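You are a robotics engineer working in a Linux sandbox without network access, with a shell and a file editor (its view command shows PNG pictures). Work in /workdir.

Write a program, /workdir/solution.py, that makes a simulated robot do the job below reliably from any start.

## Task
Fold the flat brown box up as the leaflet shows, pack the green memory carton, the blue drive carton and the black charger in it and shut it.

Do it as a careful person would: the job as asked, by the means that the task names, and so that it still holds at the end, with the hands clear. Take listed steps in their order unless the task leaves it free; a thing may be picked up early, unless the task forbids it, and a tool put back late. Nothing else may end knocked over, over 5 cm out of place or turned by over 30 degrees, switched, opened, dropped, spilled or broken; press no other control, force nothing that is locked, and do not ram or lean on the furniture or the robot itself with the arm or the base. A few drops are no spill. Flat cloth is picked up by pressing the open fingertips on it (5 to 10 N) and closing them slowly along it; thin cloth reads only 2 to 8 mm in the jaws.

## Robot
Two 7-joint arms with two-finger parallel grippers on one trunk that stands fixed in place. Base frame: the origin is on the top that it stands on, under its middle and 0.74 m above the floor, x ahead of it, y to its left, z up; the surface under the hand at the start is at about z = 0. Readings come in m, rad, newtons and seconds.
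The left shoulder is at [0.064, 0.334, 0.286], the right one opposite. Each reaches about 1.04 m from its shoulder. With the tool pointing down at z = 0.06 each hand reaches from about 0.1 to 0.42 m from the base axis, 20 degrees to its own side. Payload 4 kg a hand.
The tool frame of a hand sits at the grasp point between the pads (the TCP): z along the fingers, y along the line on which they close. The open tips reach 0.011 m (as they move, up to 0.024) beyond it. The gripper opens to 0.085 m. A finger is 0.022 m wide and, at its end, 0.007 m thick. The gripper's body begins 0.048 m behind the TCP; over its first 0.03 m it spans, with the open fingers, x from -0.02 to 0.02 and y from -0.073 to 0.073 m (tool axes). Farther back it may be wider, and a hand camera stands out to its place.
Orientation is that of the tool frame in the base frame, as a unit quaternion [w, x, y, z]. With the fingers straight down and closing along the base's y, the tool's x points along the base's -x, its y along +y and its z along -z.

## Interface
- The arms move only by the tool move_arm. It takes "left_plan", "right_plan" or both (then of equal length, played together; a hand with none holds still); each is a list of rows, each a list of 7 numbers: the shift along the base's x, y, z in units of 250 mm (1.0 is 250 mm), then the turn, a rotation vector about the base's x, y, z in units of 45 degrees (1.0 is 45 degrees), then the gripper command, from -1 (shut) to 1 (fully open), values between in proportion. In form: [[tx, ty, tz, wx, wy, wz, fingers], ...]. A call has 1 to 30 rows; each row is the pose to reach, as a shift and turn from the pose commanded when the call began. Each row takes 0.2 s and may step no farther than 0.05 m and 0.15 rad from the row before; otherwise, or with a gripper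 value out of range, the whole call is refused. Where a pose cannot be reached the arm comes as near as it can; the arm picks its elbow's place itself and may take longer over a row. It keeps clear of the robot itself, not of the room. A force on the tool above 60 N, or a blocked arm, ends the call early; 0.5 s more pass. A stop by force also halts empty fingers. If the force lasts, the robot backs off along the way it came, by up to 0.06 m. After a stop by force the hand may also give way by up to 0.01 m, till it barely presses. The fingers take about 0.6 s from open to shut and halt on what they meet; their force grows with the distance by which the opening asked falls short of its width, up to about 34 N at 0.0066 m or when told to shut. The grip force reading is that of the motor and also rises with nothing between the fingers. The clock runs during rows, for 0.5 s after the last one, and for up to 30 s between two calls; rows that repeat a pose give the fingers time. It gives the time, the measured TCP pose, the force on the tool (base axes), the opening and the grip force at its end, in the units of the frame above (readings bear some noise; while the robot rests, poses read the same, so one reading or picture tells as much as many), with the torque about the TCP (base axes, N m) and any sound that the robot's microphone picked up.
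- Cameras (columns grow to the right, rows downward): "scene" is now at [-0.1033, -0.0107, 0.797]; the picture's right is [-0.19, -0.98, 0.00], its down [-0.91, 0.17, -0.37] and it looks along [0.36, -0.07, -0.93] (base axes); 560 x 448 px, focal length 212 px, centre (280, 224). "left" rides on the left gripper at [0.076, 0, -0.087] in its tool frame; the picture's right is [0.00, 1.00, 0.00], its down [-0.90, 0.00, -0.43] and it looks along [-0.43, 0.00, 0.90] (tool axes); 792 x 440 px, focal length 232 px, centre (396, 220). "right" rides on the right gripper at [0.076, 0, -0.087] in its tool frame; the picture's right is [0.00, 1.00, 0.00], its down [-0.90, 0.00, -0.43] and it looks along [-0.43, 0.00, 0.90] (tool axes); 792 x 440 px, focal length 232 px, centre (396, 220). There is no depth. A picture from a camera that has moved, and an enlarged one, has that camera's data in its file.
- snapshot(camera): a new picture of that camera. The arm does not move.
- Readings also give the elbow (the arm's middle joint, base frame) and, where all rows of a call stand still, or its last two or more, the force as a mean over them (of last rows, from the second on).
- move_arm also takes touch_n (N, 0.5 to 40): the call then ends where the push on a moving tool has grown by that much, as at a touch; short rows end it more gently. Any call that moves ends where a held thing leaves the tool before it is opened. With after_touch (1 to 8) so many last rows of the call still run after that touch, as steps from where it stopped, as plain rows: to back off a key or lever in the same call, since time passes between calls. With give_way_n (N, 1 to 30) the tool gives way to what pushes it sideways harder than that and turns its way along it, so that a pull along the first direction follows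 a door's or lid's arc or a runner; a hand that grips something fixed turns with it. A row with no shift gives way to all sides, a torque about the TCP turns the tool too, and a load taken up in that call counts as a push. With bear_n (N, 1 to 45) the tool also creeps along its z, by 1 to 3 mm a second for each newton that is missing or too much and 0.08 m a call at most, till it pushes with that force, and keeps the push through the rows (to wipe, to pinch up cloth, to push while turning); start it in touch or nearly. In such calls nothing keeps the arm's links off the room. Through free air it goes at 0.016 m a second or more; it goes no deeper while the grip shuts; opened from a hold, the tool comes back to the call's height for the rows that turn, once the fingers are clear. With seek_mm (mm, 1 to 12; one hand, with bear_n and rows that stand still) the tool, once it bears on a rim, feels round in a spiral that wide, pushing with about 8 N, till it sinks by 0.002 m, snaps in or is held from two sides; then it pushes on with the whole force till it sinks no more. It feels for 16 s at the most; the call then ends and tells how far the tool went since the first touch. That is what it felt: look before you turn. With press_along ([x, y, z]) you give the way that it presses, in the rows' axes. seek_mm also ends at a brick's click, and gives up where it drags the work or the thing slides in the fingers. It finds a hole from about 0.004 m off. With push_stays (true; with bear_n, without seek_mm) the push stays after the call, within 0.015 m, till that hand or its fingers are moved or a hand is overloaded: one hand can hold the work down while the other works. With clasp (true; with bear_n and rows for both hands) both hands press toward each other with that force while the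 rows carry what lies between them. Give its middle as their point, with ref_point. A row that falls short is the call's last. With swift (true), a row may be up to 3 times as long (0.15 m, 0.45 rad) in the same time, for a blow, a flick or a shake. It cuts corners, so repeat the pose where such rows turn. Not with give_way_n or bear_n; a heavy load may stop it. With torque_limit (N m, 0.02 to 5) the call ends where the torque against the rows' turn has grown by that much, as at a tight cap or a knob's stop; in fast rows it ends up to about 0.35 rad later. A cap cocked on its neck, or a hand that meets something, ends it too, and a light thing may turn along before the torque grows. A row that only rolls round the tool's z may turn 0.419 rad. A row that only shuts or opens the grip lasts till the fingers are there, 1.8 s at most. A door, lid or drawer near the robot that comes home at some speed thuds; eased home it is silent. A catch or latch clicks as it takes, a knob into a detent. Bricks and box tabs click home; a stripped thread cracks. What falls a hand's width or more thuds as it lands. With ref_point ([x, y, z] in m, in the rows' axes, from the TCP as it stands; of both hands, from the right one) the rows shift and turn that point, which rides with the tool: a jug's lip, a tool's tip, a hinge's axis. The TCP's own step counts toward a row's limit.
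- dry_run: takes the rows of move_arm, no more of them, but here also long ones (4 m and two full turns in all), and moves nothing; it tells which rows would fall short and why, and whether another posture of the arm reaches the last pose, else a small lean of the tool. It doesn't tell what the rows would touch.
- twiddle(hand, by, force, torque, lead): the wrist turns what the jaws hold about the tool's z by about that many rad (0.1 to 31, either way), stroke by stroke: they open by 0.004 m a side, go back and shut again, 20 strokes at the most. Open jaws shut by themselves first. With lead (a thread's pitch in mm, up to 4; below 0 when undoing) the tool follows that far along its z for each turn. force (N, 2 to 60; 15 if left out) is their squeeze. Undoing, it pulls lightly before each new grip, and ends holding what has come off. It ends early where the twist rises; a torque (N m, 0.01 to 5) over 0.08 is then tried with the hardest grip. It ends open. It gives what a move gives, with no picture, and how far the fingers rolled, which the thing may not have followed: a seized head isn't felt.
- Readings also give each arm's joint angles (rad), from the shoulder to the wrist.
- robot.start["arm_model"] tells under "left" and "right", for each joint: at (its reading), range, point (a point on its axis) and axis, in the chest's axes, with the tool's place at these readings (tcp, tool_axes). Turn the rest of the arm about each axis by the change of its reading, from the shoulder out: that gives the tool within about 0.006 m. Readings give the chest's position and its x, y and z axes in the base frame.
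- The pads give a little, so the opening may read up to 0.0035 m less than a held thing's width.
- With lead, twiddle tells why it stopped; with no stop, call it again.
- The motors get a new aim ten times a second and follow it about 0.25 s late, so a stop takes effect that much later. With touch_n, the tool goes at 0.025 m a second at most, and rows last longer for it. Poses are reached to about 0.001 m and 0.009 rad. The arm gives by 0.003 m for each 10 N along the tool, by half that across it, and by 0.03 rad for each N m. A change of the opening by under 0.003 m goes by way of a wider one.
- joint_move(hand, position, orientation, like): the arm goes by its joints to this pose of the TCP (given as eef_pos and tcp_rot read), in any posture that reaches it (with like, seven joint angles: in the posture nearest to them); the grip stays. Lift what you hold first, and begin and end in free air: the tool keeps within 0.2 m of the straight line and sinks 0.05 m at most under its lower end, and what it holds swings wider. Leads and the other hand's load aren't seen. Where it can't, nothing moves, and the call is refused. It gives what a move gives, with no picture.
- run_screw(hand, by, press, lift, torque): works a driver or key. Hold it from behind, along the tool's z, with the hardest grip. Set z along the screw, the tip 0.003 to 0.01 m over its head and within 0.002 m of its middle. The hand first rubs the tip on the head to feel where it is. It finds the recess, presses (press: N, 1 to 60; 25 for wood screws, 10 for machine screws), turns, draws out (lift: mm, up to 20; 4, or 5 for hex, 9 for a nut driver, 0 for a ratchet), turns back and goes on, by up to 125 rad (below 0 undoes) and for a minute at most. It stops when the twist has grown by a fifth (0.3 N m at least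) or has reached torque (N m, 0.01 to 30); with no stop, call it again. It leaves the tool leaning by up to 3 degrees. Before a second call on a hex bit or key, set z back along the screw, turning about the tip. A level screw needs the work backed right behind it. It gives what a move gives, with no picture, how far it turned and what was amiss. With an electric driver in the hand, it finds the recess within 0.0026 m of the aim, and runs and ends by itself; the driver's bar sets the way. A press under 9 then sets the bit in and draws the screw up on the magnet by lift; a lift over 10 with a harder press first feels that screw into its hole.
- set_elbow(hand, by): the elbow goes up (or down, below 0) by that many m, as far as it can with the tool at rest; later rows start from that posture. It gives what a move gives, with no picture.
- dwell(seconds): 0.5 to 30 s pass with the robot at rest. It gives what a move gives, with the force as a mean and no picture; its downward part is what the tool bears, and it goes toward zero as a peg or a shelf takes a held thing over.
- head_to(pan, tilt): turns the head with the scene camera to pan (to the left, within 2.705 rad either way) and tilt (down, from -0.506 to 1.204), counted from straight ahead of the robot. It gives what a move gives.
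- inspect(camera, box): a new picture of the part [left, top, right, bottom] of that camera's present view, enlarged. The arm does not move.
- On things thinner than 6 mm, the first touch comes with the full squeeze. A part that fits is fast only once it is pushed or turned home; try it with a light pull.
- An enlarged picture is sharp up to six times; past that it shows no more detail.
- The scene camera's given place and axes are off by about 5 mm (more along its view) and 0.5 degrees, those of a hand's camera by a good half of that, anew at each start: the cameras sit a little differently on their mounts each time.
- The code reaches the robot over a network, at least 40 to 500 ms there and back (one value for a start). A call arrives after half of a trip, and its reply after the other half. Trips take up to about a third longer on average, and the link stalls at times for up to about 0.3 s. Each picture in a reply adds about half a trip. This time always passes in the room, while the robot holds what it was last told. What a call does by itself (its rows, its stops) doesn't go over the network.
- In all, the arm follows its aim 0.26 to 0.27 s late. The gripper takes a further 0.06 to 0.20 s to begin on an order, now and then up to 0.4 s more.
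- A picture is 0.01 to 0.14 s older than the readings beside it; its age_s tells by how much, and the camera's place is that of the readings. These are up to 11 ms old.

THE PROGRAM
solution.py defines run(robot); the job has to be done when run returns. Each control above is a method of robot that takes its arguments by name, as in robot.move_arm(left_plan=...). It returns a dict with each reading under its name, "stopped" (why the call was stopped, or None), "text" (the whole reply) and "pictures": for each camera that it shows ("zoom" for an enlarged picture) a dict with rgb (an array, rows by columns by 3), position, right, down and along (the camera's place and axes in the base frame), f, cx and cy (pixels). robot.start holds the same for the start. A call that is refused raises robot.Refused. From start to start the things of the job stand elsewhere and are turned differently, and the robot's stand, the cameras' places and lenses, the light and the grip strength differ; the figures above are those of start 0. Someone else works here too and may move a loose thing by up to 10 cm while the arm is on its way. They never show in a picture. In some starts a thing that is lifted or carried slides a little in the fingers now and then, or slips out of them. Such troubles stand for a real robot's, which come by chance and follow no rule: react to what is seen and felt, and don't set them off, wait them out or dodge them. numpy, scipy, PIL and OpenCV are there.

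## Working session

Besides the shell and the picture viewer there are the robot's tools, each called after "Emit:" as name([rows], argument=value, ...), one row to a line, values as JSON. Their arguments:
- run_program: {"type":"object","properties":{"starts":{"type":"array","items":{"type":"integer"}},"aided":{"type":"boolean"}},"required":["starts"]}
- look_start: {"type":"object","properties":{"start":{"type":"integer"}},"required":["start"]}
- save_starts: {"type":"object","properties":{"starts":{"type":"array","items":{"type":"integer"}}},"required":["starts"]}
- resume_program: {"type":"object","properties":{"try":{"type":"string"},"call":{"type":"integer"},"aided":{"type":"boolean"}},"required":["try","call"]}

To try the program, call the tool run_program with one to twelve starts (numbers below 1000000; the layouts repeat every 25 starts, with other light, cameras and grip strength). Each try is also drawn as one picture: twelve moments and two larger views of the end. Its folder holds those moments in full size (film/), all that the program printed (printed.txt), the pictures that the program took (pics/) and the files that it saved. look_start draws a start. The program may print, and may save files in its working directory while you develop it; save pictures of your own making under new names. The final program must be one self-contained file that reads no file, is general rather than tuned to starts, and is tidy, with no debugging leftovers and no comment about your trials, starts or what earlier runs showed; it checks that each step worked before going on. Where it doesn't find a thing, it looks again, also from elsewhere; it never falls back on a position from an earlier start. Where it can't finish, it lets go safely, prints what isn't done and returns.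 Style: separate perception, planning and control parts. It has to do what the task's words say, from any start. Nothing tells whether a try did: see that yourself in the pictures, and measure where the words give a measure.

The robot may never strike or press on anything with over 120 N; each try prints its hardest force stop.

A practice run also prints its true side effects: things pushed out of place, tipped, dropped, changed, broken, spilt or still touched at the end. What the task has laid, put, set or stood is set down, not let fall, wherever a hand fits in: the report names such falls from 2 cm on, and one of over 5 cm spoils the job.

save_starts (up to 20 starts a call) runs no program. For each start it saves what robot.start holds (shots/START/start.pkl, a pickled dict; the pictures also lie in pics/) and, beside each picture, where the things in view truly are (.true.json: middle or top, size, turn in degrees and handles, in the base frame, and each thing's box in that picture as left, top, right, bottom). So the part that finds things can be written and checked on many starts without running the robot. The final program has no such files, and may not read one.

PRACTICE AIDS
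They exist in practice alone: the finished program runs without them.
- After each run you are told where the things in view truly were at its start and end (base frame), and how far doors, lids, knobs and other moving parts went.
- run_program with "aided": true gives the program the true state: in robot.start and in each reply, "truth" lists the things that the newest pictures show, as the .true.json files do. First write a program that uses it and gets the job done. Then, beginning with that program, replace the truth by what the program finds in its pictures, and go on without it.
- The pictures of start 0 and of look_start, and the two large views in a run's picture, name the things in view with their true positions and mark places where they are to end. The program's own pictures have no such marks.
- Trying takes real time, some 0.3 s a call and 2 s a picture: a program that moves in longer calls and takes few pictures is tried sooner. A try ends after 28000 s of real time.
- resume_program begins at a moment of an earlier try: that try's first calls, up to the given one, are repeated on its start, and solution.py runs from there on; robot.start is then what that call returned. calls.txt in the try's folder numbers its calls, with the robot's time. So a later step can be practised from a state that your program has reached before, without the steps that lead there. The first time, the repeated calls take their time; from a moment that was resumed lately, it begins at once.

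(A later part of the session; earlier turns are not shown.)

```bash
cd /workdir; cat src/2_perception.py
```

```text
# ======================================================================================================
# Perception: colours, the box's outline, the items and the bare bench
# ======================================================================================================

CARD_REDNESS = 0.52


def square(size):
    return np.ones((size, size), np.uint8)


def chroma(rgb):
    """Brightness, log(red / green) and log(blue / green); shade leaves the last two as they are."""
    image = cv2.GaussianBlur(rgb.astype(np.float32), (0, 0), 0.8) + 2
    return image[..., 1], np.log(image[..., 0] / image[..., 1]), np.log(image[..., 2] / image[..., 1])


def bench_colour(pictures):
    """The green bench's brightness and chroma in these pictures of one camera."""
    samples = []
    for picture in pictures:
        level, red, blue = chroma(picture['rgb'])
        green = (red + blue < -0.38) & (red < -0.1) & (level > 30)
        samples.append(np.column_stack([level[green], red[green], blue[green]]))
    samples = np.concatenate(samples)
    if len(samples) < 500:
        raise Trouble('the bench is not in view')
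    return np.median(samples, axis=0)


class Colours:
    """A picture sorted by colour, measured from the colour of the bench."""

    def __init__(self, rgb, bench):
        level, red, blue = chroma(rgb)
        self.level = level / bench[0]
        self.redness = red - bench[1]
        self.blueness = blue - bench[2] + 0.173 * self.redness
        matt = (self.blueness > -0.16) & (self.blueness < 0.1) & (self.level > 0.22)
        self.card = matt & (self.redness >= CARD_REDNESS / 2) & (self.redness < 0.85)
        self.bench = matt & (self.redness < CARD_REDNESS / 2) & (self.redness > -0.16)
        self.votes = self.card.astype(np.float32) - self.bench

    def white(self, least_level):
        return (np.abs(self.redness - 0.34) < 0.16) & (np.abs(self.blueness - 0.18) < 0.12) & (self.level > least_level)

    def black(self, most_level, with_deep_shade=False):
        grey = (self.redness > 0.14) & (self.blueness > 0.06) | with_deep_shade & (self.level < 0.17)
        return cv2.morphologyEx((grey & (self.level < most_level)).astype(np.uint8), cv2.MORPH_OPEN, square(3))


@dataclass(frozen=True)
class View:
    """A picture with its camera: the rows of axes are the picture's right, its down and the line of sight."""
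    camera: str
    origin: np.ndarray
    axes: np.ndarray
    focal: float
    centre: np.ndarray
    colours: Colours

    def remounted(self, error):
        """With the camera shifted (mm) and turned (degrees) along and about its own axes."""
        turned = Rotation.from_rotvec(np.radians(error[3:])).as_matrix()
        return replace(self, origin=self.origin + error[:3] @ self.axes / 1000, axes=turned.T @ self.axes)

    def project(self, points):
        seen = (points - self.origin) @ self.axes.T
        return self.centre + self.focal * seen[..., :2] / np.maximum(seen[..., 2:], 0.02)

    def on_level(self, pixels, height):
        rays = np.column_stack([(pixels - self.centre) / self.focal, np.ones(len(pixels))]) @ self.axes
        return self.origin + rays * (height - self.origin[2]) / np.minimum(rays[:, 2:], -0.05)

    def sample(self, image, pixels):
        """The image's values at an array [row, column, uv] of pixels; zero outside the picture."""
        pixels = pixels.astype(np.float32)
        return cv2.remap(image.astype(np.float32), pixels[..., 0], pixels[..., 1], cv2.INTER_LINEAR)

    def silhouette(self, solids):
        mask = np.zeros(self.colours.card.shape, np.uint8)
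        for corners in solids:
            hull = cv2.convexHull(np.round(16 * self.project(corners.reshape(-1, 3))).astype(np.int32))
            cv2.fillConvexPoly(mask, hull, 1, shift=4)
        return mask


def climb(score, start, steps, halvings):
    """Raise the score by steps along each parameter, halving the steps whenever none of them helps."""
    best, steps = np.array(start, float), np.array(steps, float)
    top = score(best)
    for _ in range(halvings + 1):
        for _ in range(25):
            before = top
            for move in np.concatenate([np.diag(steps), -np.diag(steps)]):
                if (value := score(best + move)) > top:
                    best, top = best + move, value
            if top == before:
                break
        steps /= 2
    return best, top


def box_corners(box):
    return np.concatenate([slab.reshape(-1, 3) for slab in box.slabs().values()])


@dataclass(frozen=True)
class EdgeMarks:
    """Points on the model's outline, each as a blend of two corners, and where a picture shows that outline."""
    first: np.ndarray
    second: np.ndarray
    share: np.ndarray
    normals: np.ndarray
    found: np.ndarray

    def misses(self, view, corners):
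        points = corners[self.first] * (1 - self.share) + corners[self.second] * self.share
        return ((view.project(points) - self.found) * self.normals).sum(axis=1)


def mark_edges(view, box, span):
    """Look up to span pixels to either side of the model's outline for the change from card to bench."""
    slabs = list(box.slabs().values())
    pixels = view.project(box_corners(box))
    first, second, share, normals, offset = [], [], [], [], 0
    for slab in slabs:
        own = pixels[offset:offset + slab.size // 3]
        hull = cv2.convexHull(own.astype(np.float32), returnPoints=False).ravel()
        for start, end in zip(hull, np.roll(hull, -1)):
            side = own[end] - own[start]
            length = np.linalg.norm(side)
            for along in np.arange(3, min(length, 400) - 2, 4):
                first.append(offset + start)
                second.append(offset + end)
                share.append([along / length])
                normals.append((side[1] / length, -side[0] / length))
        offset += len(own)
    first, second, share, normals = np.array(first), np.array(second), np.array(share), np.array(normals)
    points = pixels[first] * (1 - share) + pixels[second] * share
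    steps = np.arange(-span - 3, span + 4)
    lines = points[:, None] + steps[None, :, None] * normals[:, None]
    on_outline = view.sample(view.silhouette(slabs), lines)[:, span + 5:span + 8].max(axis=1) < 0.5
    excess = view.sample(view.colours.redness, lines) - CARD_REDNESS / 2
    votes = view.sample(view.colours.votes, lines)
    here, beyond = excess[:, 3:-4], excess[:, 4:-3]
    crossing = ((here >= 0) & (beyond < 0) & (votes[:, :-7] + votes[:, 1:-6] > 1.5)
                & (votes[:, 6:-1] + votes[:, 7:] < -1.5))
    offsets = np.where(crossing, steps[3:-4] + here / np.maximum(here - beyond, 1e-6), np.inf)
    nearest = offsets[np.arange(len(offsets)), np.abs(offsets).argmin(axis=1)]
    good = on_outline & np.isfinite(nearest)
    return EdgeMarks(first[good], second[good], share[good], normals[good],
                     points[good] + nearest[good, None] * normals[good])


def varied(box, change, free):
    """The box shifted (mm), turned and with the free angles changed (degrees)."""
    place = Place(box.place.x + change[0] / 1000, box.place.y + change[1] / 1000, box.place.yaw + change[2])
    return replace(box, place=place).folded({name: box.angle(name) + by for name, by in zip(free, change[3:])})


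def cover(views, box):
    """How much more card than bench the box's silhouette covers in the views."""
    slabs = box.slabs().values()
    return sum(cv2.sumElems(view.colours.votes * view.silhouette(slabs))[0] for view in views)


def fit_edges(views, box, free, cameras=(), spans=(4, 3)):
    """Fit the box to the outlines in the views, and with it the mounts of the named cameras."""
    count = 3 + len(free)
    spread = np.array([100, 100, 50] + [8] * len(free) + [4, 4, 4, 0.4, 0.4, 0.4] * len(cameras))

    def unpack(change):
        errors = dict(zip(cameras, change[count:].reshape(-1, 6)))
        placed = [view.remounted(errors[view.camera]) if cameras else view for view in views]
        return varied(box, change[:count], free), placed, errors

    def misses(change):
        trial, placed, _ = unpack(change)
        corners = box_corners(trial)
        return np.concatenate([mark.misses(view, corners) for mark, view in zip(marks, placed)] + [change / spread])

    change = np.zeros(len(spread))
    for span in spans:
        trial, placed, _ = unpack(change)
        marks = [mark_edges(view, trial, span) for view in placed]
        change = least_squares(misses, change, loss='soft_l1', f_scale=0.5, max_nfev=12).x
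    trial, _, errors = unpack(change)
    return trial, errors


GOOD_FIT, POOR_FIT = 0.008, 0.05


def mismatch(views, box):
    """The share of the pixels along the box's outline that show card outside it or bench inside it."""
    near, far = square(7), square(19)
    wrong = total = 0
    for view in views:
        shape = view.silhouette(box.slabs().values())
        outside, inside = cv2.dilate(shape, far) > cv2.dilate(shape, near), cv2.erode(shape, near) > cv2.erode(shape, far)
        wrong += (view.colours.card & outside).sum() + (view.colours.bench & inside).sum()
        total += np.count_nonzero(view.colours.votes[outside | inside])
    return wrong / total if total > 1000 else 1.0


def settle_place(views, box):
    change, _ = climb(lambda change: cover(views, varied(box, change, ())), (0, 0, 0), (12, 12, 4), 2)
    return varied(box, change, ())


def settle_angles(views, box, names, pitch):
    """Try the named angles together through their whole range; where the pictures can't tell, they stay."""
    ranges = [(box.angle(name), *range(0, 111, pitch)) for name in names]
    trials = [box.folded(dict(zip(names, angles))) for angles in itertools.product(*ranges)]
    return max(trials, key=lambda trial: cover(views, trial)
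               - 1.5 * sum(abs(trial.angle(name) - box.angle(name)) for name in names))


def box_guesses(views, box, free):
    """Fits of the box: first near to what is believed, then with all folds free, then from other places."""
    def fitted(box, chains):
        for names in chains:
            box = settle_angles(views, box, names, 5 if len(names) == 1 else 10)
        box = settle_place(views, box)
        for name in dict.fromkeys(itertools.chain(*chains)):
            box = settle_angles(views, box, [name], 5)
        return fit_edges(views, box, list(dict.fromkeys(itertools.chain(*chains))))[0]

    named = [[name] for name in free]
    every = [['front wall', 'inner wall'], ['back wall', 'lid']] + [[name] for name in PANELS if name != 'base']
    yield fitted(box, named)
    yield fitted(settle_place(views, box), named)
    yield fitted(box, every)
    if box.angle('back wall') > 10:
        yield fitted(replace(box, tipped=not box.tipped), named + [['back wall']])
    starts = itertools.product((-70, 0, 70), (-70, 0, 70), (-30, 0, 30))
    box = max((settle_place(views, varied(box, start, ())) for start in starts), key=lambda trial: cover(views, trial))
    yield fitted(box, named)
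    yield fitted(box, every)


def track_box(views, box, free):
    """The box as the views show it, starting from what is believed and with the named angles left free."""
    fits = []
    for guess in box_guesses(views, box, free):
        fits.append((mismatch(views, guess), guess))
        if fits[-1][0] < GOOD_FIT:
            return guess
    misfit, guess = min(fits, key=lambda fit: fit[0] + GOOD_FIT * fits.index(fit) / 2)
    if misfit > POOR_FIT:
        raise Trouble('the box does not look as it should')
    return guess


GRID = 0.004
GRID_X, GRID_Y = np.meshgrid(np.arange(-0.16, 0.52, GRID), np.arange(-0.8, 0.8, GRID), indexing='ij')


def from_above(view, image):
    """The image as it lies on the bench, over the grid."""
    return view.sample(image, view.project(np.stack([GRID_X, GRID_Y, np.zeros_like(GRID_X)], axis=-1)))


def find_blank(view):
    """The flat blank's rough place, by matching its outline at every turn."""
    votes = np.pad(from_above(view, view.colours.votes), 65)
    best = (-np.inf, None)
    for yaw in range(-180, 180, 4):
        middle = Place(0, 0, yaw).point(0, BLANK_MIDDLE)
        shape = np.zeros((131, 131), np.uint8)
        for slab in Box(Place(-middle[0], -middle[1], yaw)).slabs().values():
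            cv2.fillConvexPoly(shape, np.round(slab[0, :, 1::-1] / GRID + 65).astype(np.int32), 1)
        pattern = 2.0 * shape.astype(np.float32) - cv2.dilate(shape, square(11))
        _, score, _, (column, row) = cv2.minMaxLoc(cv2.matchTemplate(votes, pattern, cv2.TM_CCORR))
        if score / shape.sum() > best[0]:
            best = (score / shape.sum(), Place(GRID_X[row, 0] - middle[0], GRID_Y[0, column] - middle[1], yaw))
    if best[0] < 0.6:
        raise Trouble('the flat box is not to be seen')
    return Box(best[1])


class Cameras:
    """Turns pictures into views, with each camera's colour cast and the error of its mount taken out."""

    def __init__(self, pictures):
        """Calibrates on (camera, picture) pairs that show the flat blank, the first one all of it."""
        names = sorted({camera for camera, _ in pictures})
        self.bench = {name: bench_colour([picture for camera, picture in pictures if camera == name]) for name in names}
        self.errors = {name: np.zeros(6) for name in names}
        views = [self.view(*pair) for pair in pictures]
        self.blank, self.errors = fit_edges(views, find_blank(views[0]), (), names, spans=(14, 8, 4, 3))
        if mismatch([view.remounted(self.errors[view.camera]) for view in views], self.blank) > 2 * GOOD_FIT:
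            raise Trouble('the pictures of the flat box do not agree')

    def view(self, camera, picture):
        return plain_view(camera, picture, self.bench[camera]).remounted(self.errors[camera])


def plain_view(camera, picture, bench):
    axes = np.array([picture['right'], picture['down'], picture['along']], float)
    return View(camera, np.array(picture['position'], float), axes, float(picture['f']),
                np.array([picture['cx'], picture['cy']]) - 0.5, Colours(picture['rgb'], bench))


def work_window(view):
    """The part of the head camera's picture that shows where the box is worked on."""
    pixels = view.project(np.array(list(itertools.product((-0.05, 0.46), (-0.34, 0.34), (0, 0.06)))))
    return [int(edge) for edge in (*pixels.min(axis=0), *pixels.max(axis=0))]


def bench_ends(view):
    """How far the bench runs to the right and to the left (as y), as far as the grid goes."""
    bare = from_above(view, view.colours.bench) > 0.9
    columns = GRID_Y[0, cv2.erode(bare.astype(np.uint8), square(3)).sum(axis=0) > 3]
    return columns.min() - GRID, columns.max() + GRID


LABEL_SHARE = (0.81, 0.88)


def outlines(mask):
    return [outline for outline in cv2.findContours(mask.astype(np.uint8), cv2.RETR_LIST, cv2.CHAIN_APPROX_NONE)[0]
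            if len(outline) > 30]


def rough_lie(view, outline, item, height, least_share):
    """(x, y, yaw) in millimetres of a patch at this height, or None if it is off the bench or of the wrong size."""
    flat = view.on_level(cv2.convexHull(outline)[:, 0].astype(float), height / 1000)[:, :2]
    (x, y), sizes, angle = cv2.minAreaRect((1000 * flat).astype(np.float32))
    fits = 0.5 < min(sizes) / item.width < 2 and least_share < max(sizes) / item.length < 1.6
    if fits and GRID_X.min() < x / 1000 < 0.46 and abs(y) < 720:
        return x, y, angle - 90 * (sizes[0] > sizes[1])
    return None


def item_mark(item, lie):
    """The solid by which an item is known: the charger's rounded black body, or the white label on a carton."""
    if item is CHARGER:
        return item.corners(lie, 1, item.height - 1, margin=-1.2)
    label = replace(item, width=item.width * LABEL_SHARE[0], length=item.length * LABEL_SHARE[1])
    return label.corners(lie, item.height)


def mark_outlines(view, item):
    """Outlines of the patches that have the colour of the item's mark."""
    if item is CHARGER:
        return [outline for level, deep in itertools.product((0.6, 1.1), (False, True))
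                for outline in outlines(view.colours.black(level, deep))]
    return outlines(view.colours.white(0.75))


def looks_like(view, item, lie):
    """Whether the item's top looks right: a carton's coloured rim, or the charger's bar code between plain ends."""
    colours = view.colours
    if item is CHARGER:
        x, y = np.meshgrid(np.arange(-14, 15, 2), np.arange(-38, 39, 2))
        spots = lie.to_room(np.column_stack([x.ravel(), y.ravel(), np.full(x.size, item.height)]))
        level = view.sample(colours.level, view.project(spots).reshape(*x.shape, 2))
        ends, middle = level[np.abs(y) > 27], level[np.abs(y) < 20]
        body = np.median(ends)
        return body < 1 and np.percentile(middle, 93) > max(1.45 * body, body + 0.2, 1.25 * np.percentile(ends, 95))
    rim = view.silhouette([item.corners(lie, item.height)]) > view.silhouette([item_mark(item, lie)])
    if not rim.any():
        return False
    blueness, redness = np.median(colours.blueness[rim]), np.median(colours.redness[rim])
    return blueness > 0.3 if item is DRIVE else blueness < 0.15 and redness < 0.2


def item_sightings(view, item, floor):
    """(match, lie) for each patch in the view that has the shape and colours of the item, lying face up."""
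    def lie_at(at):
        return Lie(at[0] / 1000, at[1] / 1000, at[2], floor)

    def match(at):
        shape = view.silhouette([item_mark(item, lie_at(at))])
        return cv2.countNonZero(shape & blob) / cv2.countNonZero(shape | blob)

    sightings = []
    for outline in mark_outlines(view, item):
        if start := rough_lie(view, outline, item, floor + item.height * (0.5 if item is CHARGER else 1), 0.6):
            blob = cv2.fillConvexPoly(np.zeros(view.colours.card.shape, np.uint8), cv2.convexHull(outline), 1)
            at, overlap = climb(match, start, (4, 4, 8), 4)
            if overlap > 0.78 and looks_like(view, item, lie_at(at)):
                sightings.append((overlap, lie_at(at)))
    return sightings


def find_item(views, item, floor=0.0):
    """How the item lies flat on that floor, from the view that shows it best, or None."""
    sightings = [sighting for view in views for sighting in item_sightings(view, item, floor)]
    return max(sightings, key=lambda sighting: sighting[0])[1] if sightings else None


def body_patches(view, item):
    """The pixels that may show any side of the item. Black that runs off the picture is the robot's own."""
    colours = view.colours
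    if item is CHARGER:
        _, parts = cv2.connectedComponents(colours.black(0.7))
        body = ~np.isin(parts, np.concatenate([[0], parts[0], parts[-1]]))
    else:
        count, parts = cv2.connectedComponents(colours.white(0.45).astype(np.uint8))
        blue, green = colours.blueness > 0.33, (colours.redness < 0.08) & (colours.blueness < 0.15)
        by_blue, by_green = (np.bincount(parts[cv2.dilate(rim.astype(np.uint8), square(7)) > 0], minlength=count)
                             for rim in (blue, green))
        labels = np.flatnonzero(by_green > 3 * by_blue if item is MEMORY else 3 * by_blue > by_green)
        tinted = green & (colours.redness < -0.2) if item is MEMORY else blue
        rimmed = cv2.dilate(np.isin(parts, labels[labels > 0]).astype(np.uint8), square(5)) > 0
        body = tinted & (colours.level > 0.1) | rimmed
    body = cv2.morphologyEx(body.astype(np.uint8), cv2.MORPH_CLOSE, square(7))
    return cv2.drawContours(body, cv2.findContours(body, cv2.RETR_EXTERNAL, cv2.CHAIN_APPROX_SIMPLE)[0], -1, 1, -1)


def find_fallen_item(views, item, further_views=()):
    """How the item lies, be it leaning or face down, by its silhouettes; or None if none of the views shows it well.

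    The further views only help with the fit.
    """
    def lie_at(at):
        x, y, yaw, height, pitch, roll = at
        centred = Lie(x / 1000, y / 1000, yaw, height, pitch, roll)
        x, y, floor = centred.to_room([(0, 0, -item.height / 2)])[0]
        return replace(centred, x=x, y=y, floor=1000 * floor)

    def score(at):
        corners = item.corners(lie_at(at), 0, item.height, margin=-0.8)
        covered = [cv2.sumElems(vote * view.silhouette([corners]))[0] for view, vote in zip(all_views, votes)]
        sunk = max(-1000 * corners[:, 2].min(), 0)
        return weights @ covered - 0.03 * sunk - np.abs(at[4:]) @ (0.002, 0.004)

    all_views = [*views, *further_views]
    patches = [body_patches(view, item) for view in all_views]
    votes = [np.where(patch, 1, -0.4 * view.colours.card - view.colours.bench).astype(np.float32)
             for view, patch in zip(all_views, patches)]
    fits = []
    for witness, patch in zip(views, patches):
        for outline in outlines(patch):
            if not (start := rough_lie(witness, outline, item, 25, 0.5)):
                continue
            pixel_sizes = [np.linalg.norm(1000 * view.origin - (*start[:2], 25)) / view.focal for view in all_views]
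            weights = np.square(pixel_sizes) / (item.width * item.length)
            starts = [(*start, height, pitch, 0) for height, pitch in ((12, 0), (35, -35), (35, 35), (55, 0))]
            at, top = max((climb(score, at, (8, 8, 12, 8, 16, 16), 3) for at in starts), key=lambda fit: fit[1])
            shape = witness.silhouette([item.corners(lie_at(at), 0, item.height)])
            blob = cv2.drawContours(np.zeros_like(shape), [outline], -1, 1, -1)
            if top > 1 and cv2.countNonZero(shape & blob) > 0.58 * cv2.countNonZero(shape | blob):
                fits.append((top, lie_at(at)))
    if not fits:
        return None
    lie = max(fits, key=lambda fit: fit[0])[1]
    if max(abs(lie.pitch), abs(lie.roll), lie.floor) < 10:
        return Lie(lie.x, lie.y, lie.yaw, float(np.clip(lie.floor, 0, CARD)))
    return lie


class BenchMap:
    """Where the bench is bare, and how far it is from each spot to anything that is not part of the job."""

    def __init__(self, views, box, places, lifted):
        def footprint(solids, margin):
            mask = np.zeros(GRID_X.shape, np.uint8)
            for corners in solids:
                cells = (corners.reshape(-1, 3)[:, 1::-1] - (GRID_Y.min(), GRID_X.min())) / GRID
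                cv2.fillConvexPoly(mask, cv2.convexHull(np.round(cells).astype(np.int32)), 1)
            return cv2.dilate(mask, square(2 * margin + 1)) > 0

        seen = np.any([from_above(view, view.colours.bench) > 0.5 for view in views], axis=0)
        seen = cv2.morphologyEx(seen.astype(np.uint8), cv2.MORPH_CLOSE, square(5)) > 0
        items = {item: item.corners(place, 0) for item, place in places.items()}
        others = [corners for item, corners in items.items() if item is not lifted]
        self.bare = (seen | footprint([items[lifted]], 4)) & ~footprint(others, 1) & ~footprint(box.slabs().values(), 6)
        harmless = seen | footprint([*items.values(), *box.slabs().values()], 4)
        harmless |= GRID_X > GRID_X[seen].max() - 0.02
        self.room = GRID * cv2.distanceTransform(harmless.astype(np.uint8), cv2.DIST_L2, 3)

    @staticmethod
    def cells(points):
        rows, columns = np.round((points[:, :2] - (GRID_X.min(), GRID_Y.min())) / GRID).astype(int).T
        return np.clip(rows, 0, GRID_X.shape[0] - 1), np.clip(columns, 0, GRID_X.shape[1] - 1)

    def is_bare(self, place, half_width, half_length):
        spots = itertools.product(np.linspace(-half_width, half_width, 15), np.linspace(-half_length, half_length, 17), [0])
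        return self.bare[self.cells(place.to_room(list(spots)))].all()

    def room_at(self, points):
        return self.room[self.cells(points)]
```

```bash
cd /workdir; cat src/3_planning.py
```

```text
# ======================================================================================================
# Planning: hand poses for each move, chosen for reach and clearance
# ======================================================================================================

SIDES_STATION = Place(0.237, 0.0, 90)
TURNING_STATION = Place(0.15, 0.0, -90)
FRONT_STATION = Place(0.237, -0.04, 0)
LID_STATION = Place(0.25, -0.12, 0)
WORK_STRIP, WORK_DEPTH = (-0.345, 0.275), (-0.075, 0.435)
PACKING_DEPTH = 11
BENCH_PLAY, TRAY_PLAY, RELEASE_PLAY = 22, 12, 9
BOUNDS_MIDDLE, BOUNDS_HALF_SIZE = (0.22, 0.0, 0.25), (0.40, 0.80, 0.30)

SHOULDERS = {hand: np.array([0.06, SIDE[hand] * 0.33, 0.286]) for hand in HANDS}
LEAST_WRIST_DISTANCE = 0.245
MOST_ROLL = 166
ROBOT_BALLS = np.array([(0, 0, z, 0.052) for z in (0.0, 0.04)]
                       + [(x, 0, z, 0.032) for x in (0.02, 0.048) for z in (0.05, 0.08)]
                       + [(0, 0, z, 0.035) for z in np.arange(0.1, 0.5, 0.04)]
                       + [(0.06, y, z, 0.05) for y in (-0.333, 0.333) for z in np.arange(0, 0.33, 0.04)])
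FINGER_BALLS = 6


REST_JOINTS = [0.2, 0.15, 0.0, 2.05, 0.0, 0.92, -0.2]


def rest_pose(hand):
    """Out of the other hand's way, with the camera on the work."""
    return Pose(np.array([0.36, SIDE[hand] * 0.27, 0.21]), attitude(AHEAD))


def viewpoints(hand):
    """Poses from which the hand's camera sees the middle of the bench, the trunk's side and the outer part."""
    side = SIDE[hand]
    return [Pose(np.array([x, side * y, z]), attitude(heading(side * camera)))
            for x, y, z, camera in ((0.26, 0.04, 0.21, -90), (0.20, 0.12, 0.18, 60), (0.33, 0.34, 0.20, 60))]


def hand_balls(poses):
    """The hand, its camera and the wrist as balls (x, y, z, radius) at each of the poses."""
    placed = []
    for pose in poses:
        half = 500 * pose.gap
        pairs = ((half + 3, 13, 12), (half + 4, -4, 13), (0.8 * half + 16, -27, 22), (40 + half / 6, -56, 26))
        balls = [(0, sign * y, z, radius) for y, z, radius in pairs for sign in (1, -1)]
        balls += [(0, 0, -75, 40), (0, 0, -110, 42), (-32, 0, -103, 29), (55, 0, -102, 26), (80, 0, -102, 25),
                  (52, 18, -152, 34), (52, -18, -152, 34)] + [(0, 0, -z, 47) for z in (160, 205, 250, 295, 335)]
        balls = np.array(balls) / 1000
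        balls[:, :3] = pose.rot.apply(balls[:, :3]) + pose.pos
        placed.append(balls)
    return np.concatenate(placed)


def card_balls(box, in_tray):
    """The edges of the card that stand up from the bench, as balls.

    A hand that works in the tray passes closer to the side walls than balls can tell, so these are then left out.
    """
    points = box.outline_points()
    x, _, z = box.place.to_own(points).T
    points = points[(z > 12) & ~(in_tray & (np.abs(x) > 90) & (z < RIM_HEIGHT + 6))]
    return np.column_stack([points, np.zeros(len(points))])


def wall_balls(ends):
    """Huge balls for the walls at which the bench may end, and for what stands behind and beyond the work."""
    sides = [(0.25, end + np.sign(end) * 50, 0.2, 50) for end in ends]
    stands = [(x + np.sign(x) * 50 * cos(20), 0, -50 * sin(20), 50) for x in WORK_DEPTH]
    return np.array(sides + stands)


def elbow_swing(hand, pose, elbow):
    """How far the elbow stands out of the upright plane through shoulder and wrist."""
    return abs((elbow - SHOULDERS[hand]) @ heading(outward(hand, pose) + 90))


def clearance(balls, others):
    if not len(others):
        return 1.0
    distances = np.linalg.norm(balls[:, None, :3] - others[None, :, :3], axis=2)
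    return (distances - balls[:, None, 3] - others[None, :, 3]).min()


def split_attitude(rot):
    """The camera's azimuth and the lean (a rotation vector) that make up a tool orientation."""
    along = rot.apply(UP)
    axis = np.cross(along, UP)
    size = np.linalg.norm(axis)
    lean = axis / size * np.arctan2(size, -along[2]) if size > 1e-9 else np.zeros(3)
    return azimuth((Rotation.from_rotvec(-lean) * rot).apply(AHEAD)), lean


def outward(hand, pose):
    """The camera's azimuth at which the last joint is in the middle of its range."""
    return azimuth(pose.wrist - SHOULDERS[hand])


def leeway(hand, poses, obstacles=()):
    """The least room, in metres, that the arm has to its limits, the robot and the obstacles at these poses."""
    reach = min(np.linalg.norm(pose.wrist - SHOULDERS[hand]) for pose in poses) - LEAST_WRIST_DISTANCE
    rolls = [wrap(split_attitude(pose.rot)[0] - outward(hand, pose)) for pose in poses]
    roll = (MOST_ROLL - np.abs(np.degrees(np.unwrap(np.radians(rolls)))).max()) / 1000
    balls = hand_balls(poses)
    body = balls.reshape(len(poses), -1, 4)[:, FINGER_BALLS:]
    return min(reach, roll, (body[..., 2] - body[..., 3]).min(), clearance(balls, ROBOT_BALLS),
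               clearance(balls, obstacles))


def best_choice(options, what, enough=0.022):
    """Of (leeway, cost, choice) options, the cheapest choice that has enough room, or else the roomiest."""
    room, _, choice = max(options, key=lambda option: min(option[0], enough) - option[1])
    if room < -0.004:
        raise Trouble(f'no way to reach {what}')
    return choice


def within_bounds(poses):
    """The poses, provided that they all lie over the bench."""
    if not all(np.all(np.abs(pose.pos - BOUNDS_MIDDLE) < BOUNDS_HALF_SIZE) for pose in poses):
        raise Trouble('a move would leave the work space')
    return poses


def straight_path(start, targets, step, swing):
    """Poses along straight lines through the targets, at most a step and a swing apart."""
    path = []
    for target in within_bounds(targets):
        change = (target.rot * start.rot.inv()).as_rotvec()
        shift = target.pos - start.pos
        count = int(max(np.linalg.norm(shift) / step, np.degrees(np.linalg.norm(change)) / swing)) + 1
        path += [Pose(start.pos + shift * share, Rotation.from_rotvec(change * share) * start.rot, target.gap)
                 for share in np.linspace(0, 1, count + 1)[1:]]
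        start = target
    return path


def travel_path(hand, start, last_joint, targets):
    """Like straight_path, but the tool rolls the way round that keeps the last joint within its range,
    and each leg bows out as far as it must to stay clear of the shoulder and the trunk."""
    camera, lean = split_attitude(start.rot)
    near = outward(hand, start) - SIDE[hand] * np.degrees(last_joint)
    camera = near + wrap(camera - near)
    path = []
    for target in within_bounds(targets):
        next_camera, next_lean = split_attitude(target.rot)
        next_camera = outward(hand, target) + wrap(next_camera - outward(hand, target))
        shift, roll, tilt = target.pos - start.pos, next_camera - camera, next_lean - lean
        turning = np.hypot(roll, np.degrees(np.linalg.norm(tilt)))
        needed, legs = min(leeway(hand, [start]), leeway(hand, [target]), 0.012) - 0.003, []
        for bow, way in [(0.0, AHEAD), *itertools.product((0.03, 0.06, 0.09, 0.12, 0.16), (AHEAD, LEFTWARD, -LEFTWARD))]:
            count = int(max(np.linalg.norm(np.abs(shift) + np.pi * bow * np.abs(way)) / 0.045, turning / 7)) + 1
            leg = [Pose(start.pos + shift * share + bow * np.sin(np.pi * share) * way,
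                        Rotation.from_rotvec(lean + tilt * share) * attitude(heading(camera + roll * share)), target.gap)
                   for share in np.linspace(0, 1, count + 1)[1:]]
            legs.append((min(leeway(hand, leg), needed) - 0.02 * bow, leg))
            if legs[-1][0] >= needed - 0.02 * bow:
                break
        path += max(legs, key=lambda leg: leg[0])[1]
        start, camera, lean = target, next_camera, next_lean
    return path


def plan_hold(hand, points, obstacles):
    """A pose that presses the shut fingers on one of the points, clear of the obstacles."""
    options = []
    for (rank, point), camera, ahead, aside in itertools.product(
            enumerate(points), (0, -90, 90), (0, 10, 20, 30), (-20, -10, 0, 10, 20)):
        pose = tips_on(point, attitude(heading(camera), (AHEAD, ahead), (LEFTWARD, aside)))
        cost = 0.0002 * np.hypot(ahead, aside) + 0.001 * rank
        options.append((leeway(hand, [pose, pose.raised(0.07)], obstacles), cost, pose))
    return best_choice(options, 'a place to hold the box')


@dataclass(frozen=True)
class Pusher:
    """Shut fingers that work with their narrow side, in the upright plane across a crease.

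    The wrist leans along the crease by lean; the camera is on the outer (1) or the inner (-1) side.
    """
    crease: np.ndarray
    out: np.ndarray
    lean: float = 0.0
    camera: int = 1

    def at(self, out, up, tilt=0.0):
        """The pose whose inner bottom corner is that far out from the crease and up from the bench."""
        along = np.cross(UP, self.out)
        rot = attitude(self.out * self.camera, (self.out, tilt), (along, self.lean))
        corner = self.crease + self.out * out / 1000 + UP * (up / 1000 + SHUT_TIP_HALF_THICKNESS * abs(sin(self.lean)))
        return Pose(corner - rot.apply([-FINGER_HALF_WIDTH * self.camera, 0, tip_reach(0)]), rot)

    def wedging(self, angle, radius):
        """On the arc on which the panel's edge rides up by friction."""
        return self.at(radius * cos(angle), radius * sin(angle) - 0.5)

    def behind(self, angle, radius, pivot_height=CARD / 2, tilt=0.0):
        """Against the outer face of the panel when it is folded to this angle."""
        return self.at(radius * cos(angle) + CARD / 2 * sin(angle),
                       radius * sin(angle) - CARD / 2 * cos(angle) + pivot_height, tilt)

    def sweep(self, length):
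        return [self.at(length + 8, 70), self.at(length + 8, 0), self.behind(80, length - 10),
                self.behind(145, length - 10)]


def plan_side_fold(place, side):
    """The hand and pusher that fold a side wall, and the other hand's hold."""
    out = place.axis(side, 0)
    hand = 'left' if out[1] > 0 else 'right'
    options = []
    for y, lean in itertools.product((0, -20, 20), range(-32, 33, 4)):
        pusher = Pusher(place.point(side * SIDE_CREASE, y), out, lean)
        options.append((leeway(hand, pusher.sweep(SIDE_LENGTH)), 0.0003 * abs(lean) + 0.0002 * abs(y), (y, pusher)))
    y, pusher = best_choice(options, 'a side wall')
    points = [place.point(-side * x, y, CARD) for x in (55, 40, 25)]
    return hand, pusher, plan_hold(OTHER[hand], points, hand_balls(pusher.sweep(SIDE_LENGTH)))


def ear_poses(box, side, end, top, leans):
    """A function from the ear's angle (and the tips' height) to the pose that pushes it there."""
    place, low, radius = box.place, 9, 40
    wall_x = SIDE_CREASE + (low + 6) / np.tan(np.radians(box.angle(side_name(side, 'side'))))

    def at(angle, height=low):
        share = np.clip(angle / top, 0, 1)
        rot = attitude(place.axis(side * cos(26 * share), -end * sin(26 * share)),
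                       (place.axis(-side, 0), leans[0] + (14 - leans[0]) * share), (AHEAD, leans[1]))
        along, normal = place.axis(-side * sin(angle), end * cos(angle)), place.axis(side * cos(angle), end * sin(angle))
        axes = rot.as_matrix()
        stand_off = CARD / 2 + 11 * abs(normal @ axes[:, 0]) + 9 * abs(normal @ axes[:, 1])
        crease = place.point(side * wall_x, EAR_CREASE[end], height)
        return tips_on(crease + (along * radius + normal * stand_off) / 1000, rot)

    return at


def plan_ear_fold(box, side, end, top):
    """The hand and pose function that fold an ear in, and the other hand's hold."""
    def sweep(at):
        return [at(-35, 75), at(-35), at(40), at(90), at(top), at(60, 70)]

    hand = 'left' if box.place.axis(side, 0)[1] > 0 else 'right'
    options = []
    for leans in itertools.product((0, 5, 10, 15), repeat=2):
        at = ear_poses(box, side, end, top, leans)
        options.append((leeway(hand, sweep(at)), 0.0004 * leans[0] + 0.0006 * leans[1], at))
    at = best_choice(options, 'an ear', enough=0.015)
    points = [box.place.point(-side * x, -end * y, CARD) for x, y in ((55, 20), (40, 20), (55, 0), (40, 0))]
    return hand, at, plan_hold(OTHER[hand], points, hand_balls(sweep(at)))


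def plan_clasp(places):
    """For each hand, a function from a place of the flat blank and a stand-off to the pose at its edge."""
    def edge_poses(hand, y, half_width, lean, camera):
        side = SIDE[hand] * np.sign(places[0].axis(1, 0)[1])
        return lambda place, off: Pusher(place.point(0, y), place.axis(side, 0), lean, camera).at(half_width + off, -0.2)

    options = []
    ends = (places[0], places[len(places) // 2], places[-1])
    for y, half_width in ((0, 146.5), (-40, 146.5), (40, 146.5), (-85, 144.4), (80, 144.4), (186, 133)):
        rooms, cost, edges = [], 0.0, {}
        for hand in HANDS:
            tries = []
            for lean, camera in itertools.product(range(-24, 25, 4), (1, -1)):
                edge = edge_poses(hand, y, half_width, lean, camera)
                poses = [edge(places[0], 12)] + [edge(place, 0) for place in ends] + [edge(places[-1], 12)]
                far = max(pose.pos[0] for pose in poses) - 0.33
                tries.append((leeway(hand, poses), 0.0004 * abs(lean) + 0.003 * (camera < 0) + 0.2 * max(far, 0), edge))
            room, price, edges[hand] = max(tries, key=lambda option: min(option[0], 0.022) - option[1])
            rooms.append(room)
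            cost += price
        options.append((min(rooms), cost, edges))
    return best_choice(options, 'the edges of the blank')


def plan_carry(box, side, places):
    """The hand and poses that slide the box through the places by a pinch on a standing side wall."""
    wall = box.angle(side_name(side, 'side'))
    if wall < 55:
        raise Trouble('no wall stands to carry the box by')
    grip_x = SIDE_CREASE + 22 / np.tan(np.radians(wall))
    options = []
    for hand, camera, y, lean in itertools.product(HANDS, (1, -1), (0, -25, 25), range(-24, 25, 8)):
        def pinch(place):
            rot = attitude(place.axis(0, camera), (place.axis(0, 1), lean))
            return tips_around(place.point(side * grip_x, y, 22), rot, 0.0)

        path = [pinch(place) for place in places]
        probes = [path[0].opened(0.04)] + path[::3] + [path[-1].opened(0.04)]
        across = max(-SIDE[hand] * pose.pos[1] for pose in path)
        options.append((leeway(hand, probes), 0.0002 * abs(lean) + 0.0001 * abs(y) + 0.03 * across, (hand, path)))
    return best_choice(options, 'a wall to carry the box by')


FRONT_LEAN = 17


def front_jaws(place, y, z, tilt, gap):
    """Jaws that close across the front wall, their middle at (y, z), the wrist tilted toward the front."""
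    rot = attitude(place.axis(1, 0), (place.axis(0, -1), tilt), (place.axis(1, 0), FRONT_LEAN))
    return tips_around(place.point(0, y, z), rot, gap)


def outer_pad(place, y, z, tilt, gap):
    """The same jaws, placed by the tip of the pad that is outside the box."""
    return front_jaws(place, y + 500 * gap * cos(tilt), z + 500 * gap * sin(tilt), tilt, gap)


def tray_pinch(place, tipped_by, gap):
    """A pinch on the right side wall, with the tray tipped up about the back crease."""
    rot = attitude(place.axis(0, -1), (place.axis(0, -1), 55))
    flat = tips_around(place.point(SIDE_CREASE, 5, 26), rot, 0.0)
    crease, tipping = place.point(0, WALL_CREASE, CARD / 2), turn(place.axis(-1, 0), tipped_by)
    return Pose(crease + tipping.apply(flat.pos - crease), tipping * rot, gap)


def behind_lid(place, wall, lid, radius=107):
    """Shut fingers against the outside of the lid: at its far end while it hangs over them, then at the radius."""
    pusher, slope = Pusher(place.point(-5, WALL_CREASE), place.axis(0, 1), -8), wall + lid
    out, up = (LID_CREASE - WALL_CREASE) * np.array([cos(wall), sin(wall)]) + (0, CARD / 2)
    if slope < 90:
        length = FLAP_CREASE - LID_CREASE
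        return pusher.at(out + length * cos(slope) + CARD / 2, up + length * sin(slope) - 16)
    return pusher.at(out + radius * cos(slope) + CARD / 2 * sin(slope), up + radius * sin(slope) - CARD / 2 * cos(slope),
                     np.interp(slope, (90, 150), (0, 15)))


@dataclass(frozen=True)
class Grasp:
    """How a hand holds an item across its width: how deep and how far along it, the camera's end, and two leans."""
    hand: str
    item: Item
    depth: float
    shift: float
    camera: int
    lean: float
    side_lean: float

    def pose(self, lie, play):
        """With the item lying so and the fingers open by play beyond its width."""
        item, middle = self.item, lie.point(0, 0)
        rot = attitude(lie.axis(0, self.camera), (lie.axis(0, 1), self.lean), (lie.axis(1, 0), self.side_lean))
        flat = tips_on(lie.point(0, self.shift, item.height - self.depth), rot, item.width / 1000)
        return Pose(lie.point(0, 0, lie.floor) + lie.tipping.apply(flat.pos - middle), lie.tipping * rot,
                    (item.width + play) / 1000)

    def setting_down(self, lie, play):
        """The same once the item has settled square in the fingers."""
        return replace(self, side_lean=0).pose(lie, play)


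def item_balls(item, lie):
    ends = item.length / 2 - item.width / 2
    centres = lie.to_room([(0, y, item.height - item.width / 2) for y in (-ends, 0, ends)])
    return np.column_stack([centres, np.full(3, item.width / 2000)])


def grasp_options(hand, item, lie, obstacles, depth, failed=(), most_lean=48):
    """(leeway, cost, grasp) for the ways in which the hand could take the item from above, the best first.

    Poses close to those that have failed cost extra.
    """
    options = []
    for shift, camera, lean, side_lean in itertools.product(
            (0, -24, 24), (1, -1), range(-most_lean, most_lean + 1, 4), (0, -8, 8)):
        grasp = Grasp(hand, item, depth, shift, camera, lean, side_lean)
        pose = grasp.pose(lie, BENCH_PLAY)
        cost = (0.0002 * (abs(lean) + abs(lean - lie.pitch)) / 2 + 0.0001 * max(camera * lean, 0)
                + 0.001 * abs(side_lean) + 0.0003 * abs(shift)
                + sum(0.02 for other in failed if np.all(np.less(pose.apart(other), (0.018, 14)))))
        options.append((leeway(hand, [pose, pose.raised(0.06)], obstacles), cost, grasp))
    return sorted(options, key=lambda option: option[1] - min(option[0], 0.022))


def plan_transfer(item, lie, obstacles, goals, goal_obstacles, depth, failed):
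    """The grasp and goal (of each hand's (cost, lie) goals, either way round) with which to move an item."""
    options = []
    for hand in HANDS:
        across = -SIDE[hand] * lie.y
        if across > (0.2 if lie.x > 0.12 else 0.0):
            continue
        for room, cost, grasp in grasp_options(hand, item, lie, obstacles, depth, failed)[:30]:
            for goal_cost, goal in goals[hand]:
                for way in (goal, goal.turned_round()):
                    pose = grasp.setting_down(way, RELEASE_PLAY)
                    goal_room = leeway(hand, [pose.raised(by) for by in (0, 0.04, 0.08, 0.12)], goal_obstacles)
                    options.append((min(room, goal_room), cost + goal_cost + 0.02 * across, (grasp, way)))
    if not options:
        raise Trouble(f'no free place for the {item.name}')
    return best_choice(options, f'the {item.name}')


def carry_height(box, lie, goal):
    """How high the item must go to clear the box, whose lid may spring up when it is taken."""
    if box.angle('back wall') > 3:
        box = replace(box.folded({'back wall': max(box.angle('back wall'), 45)}), tipped=False)
    points, way = box.outline_points(), np.linspace(lie.point(0, 0), goal.point(0, 0), 20)
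    near = np.linalg.norm(points[:, None, :2] - way[None, :, :2], axis=2).min(axis=1) < 0.07
    return max(points[near, 2].max(initial=0) + 0.014, 0.04) + (0 if lie.is_flat else 0.035)


def parking_places(bench, item, place, hand):
    """The best few (cost, place) at which the item would lie free, outside the work strip, on the hand's side."""
    edge = abs(WORK_STRIP[hand == 'left']) + item.width / 2000 + 0.012
    found = []
    for x, y in itertools.product(np.arange(0.27, 0.40, 0.01), np.arange(edge, edge + 0.22, 0.01)):
        goal = Lie(x, SIDE[hand] * y, -90)
        if bench.is_bare(goal, item.width / 2 + 24, item.length / 2 + 6):
            way = np.linspace(place.point(0, 0), goal.point(0, 0), 12)
            squeeze = max(0.075 - bench.room_at(way[4:]).min(), 0)
            found.append((0.05 * (y - edge) + 0.04 * abs(x - 0.30) + 0.3 * squeeze, goal))
    return sorted(found, key=lambda option: option[0])[:4]


def is_in_the_way(item, place, box):
    """Whether the item lies where the box or the hands need room, or where no upright hand could take it."""
    corners = item.corners(place, 0)
    if corners[:, 1].max() > WORK_STRIP[0] and corners[:, 1].min() < WORK_STRIP[1]:
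        return True
    if np.linalg.norm(box.outline_points()[:, None, :2] - corners[None, :, :2], axis=2).min() < 0.04:
        return True
    hand = 'left' if place.y > 0 else 'right'
    room, _, grasp = grasp_options(hand, item, place, (), PACKING_DEPTH, most_lean=16)[0]
    return room < 0.01 or grasp.side_lean != 0 or grasp.shift != 0


def lies_in_tray(place, box_place):
    x, y, _ = box_place.to_own(place.point(0, 0))
    return abs(x) < SIDE_CREASE and abs(y) < WALL_CREASE


def lies_free(lie, box):
    """Whether an item lies flat, and neither on the back wall nor on the lid."""
    x, y, _ = box.place.to_own(lie.point(0, 0))
    return lie.is_flat and not (abs(x) < SIDE_CREASE and WALL_CREASE < y < FLAP_CREASE)


def lies_in_slot(item, place, box_place):
    """Whether the item lies in the box, near enough to its slot to leave room for the others."""
    corners = box_place.to_own(item.corners(place, 0))
    return (place.is_flat and np.abs(corners[:, 0] - item.slot).max() < item.width / 2 + 7
            and np.abs(corners[:, 1] - SLOT_Y).max() < item.length / 2 + 8)
```

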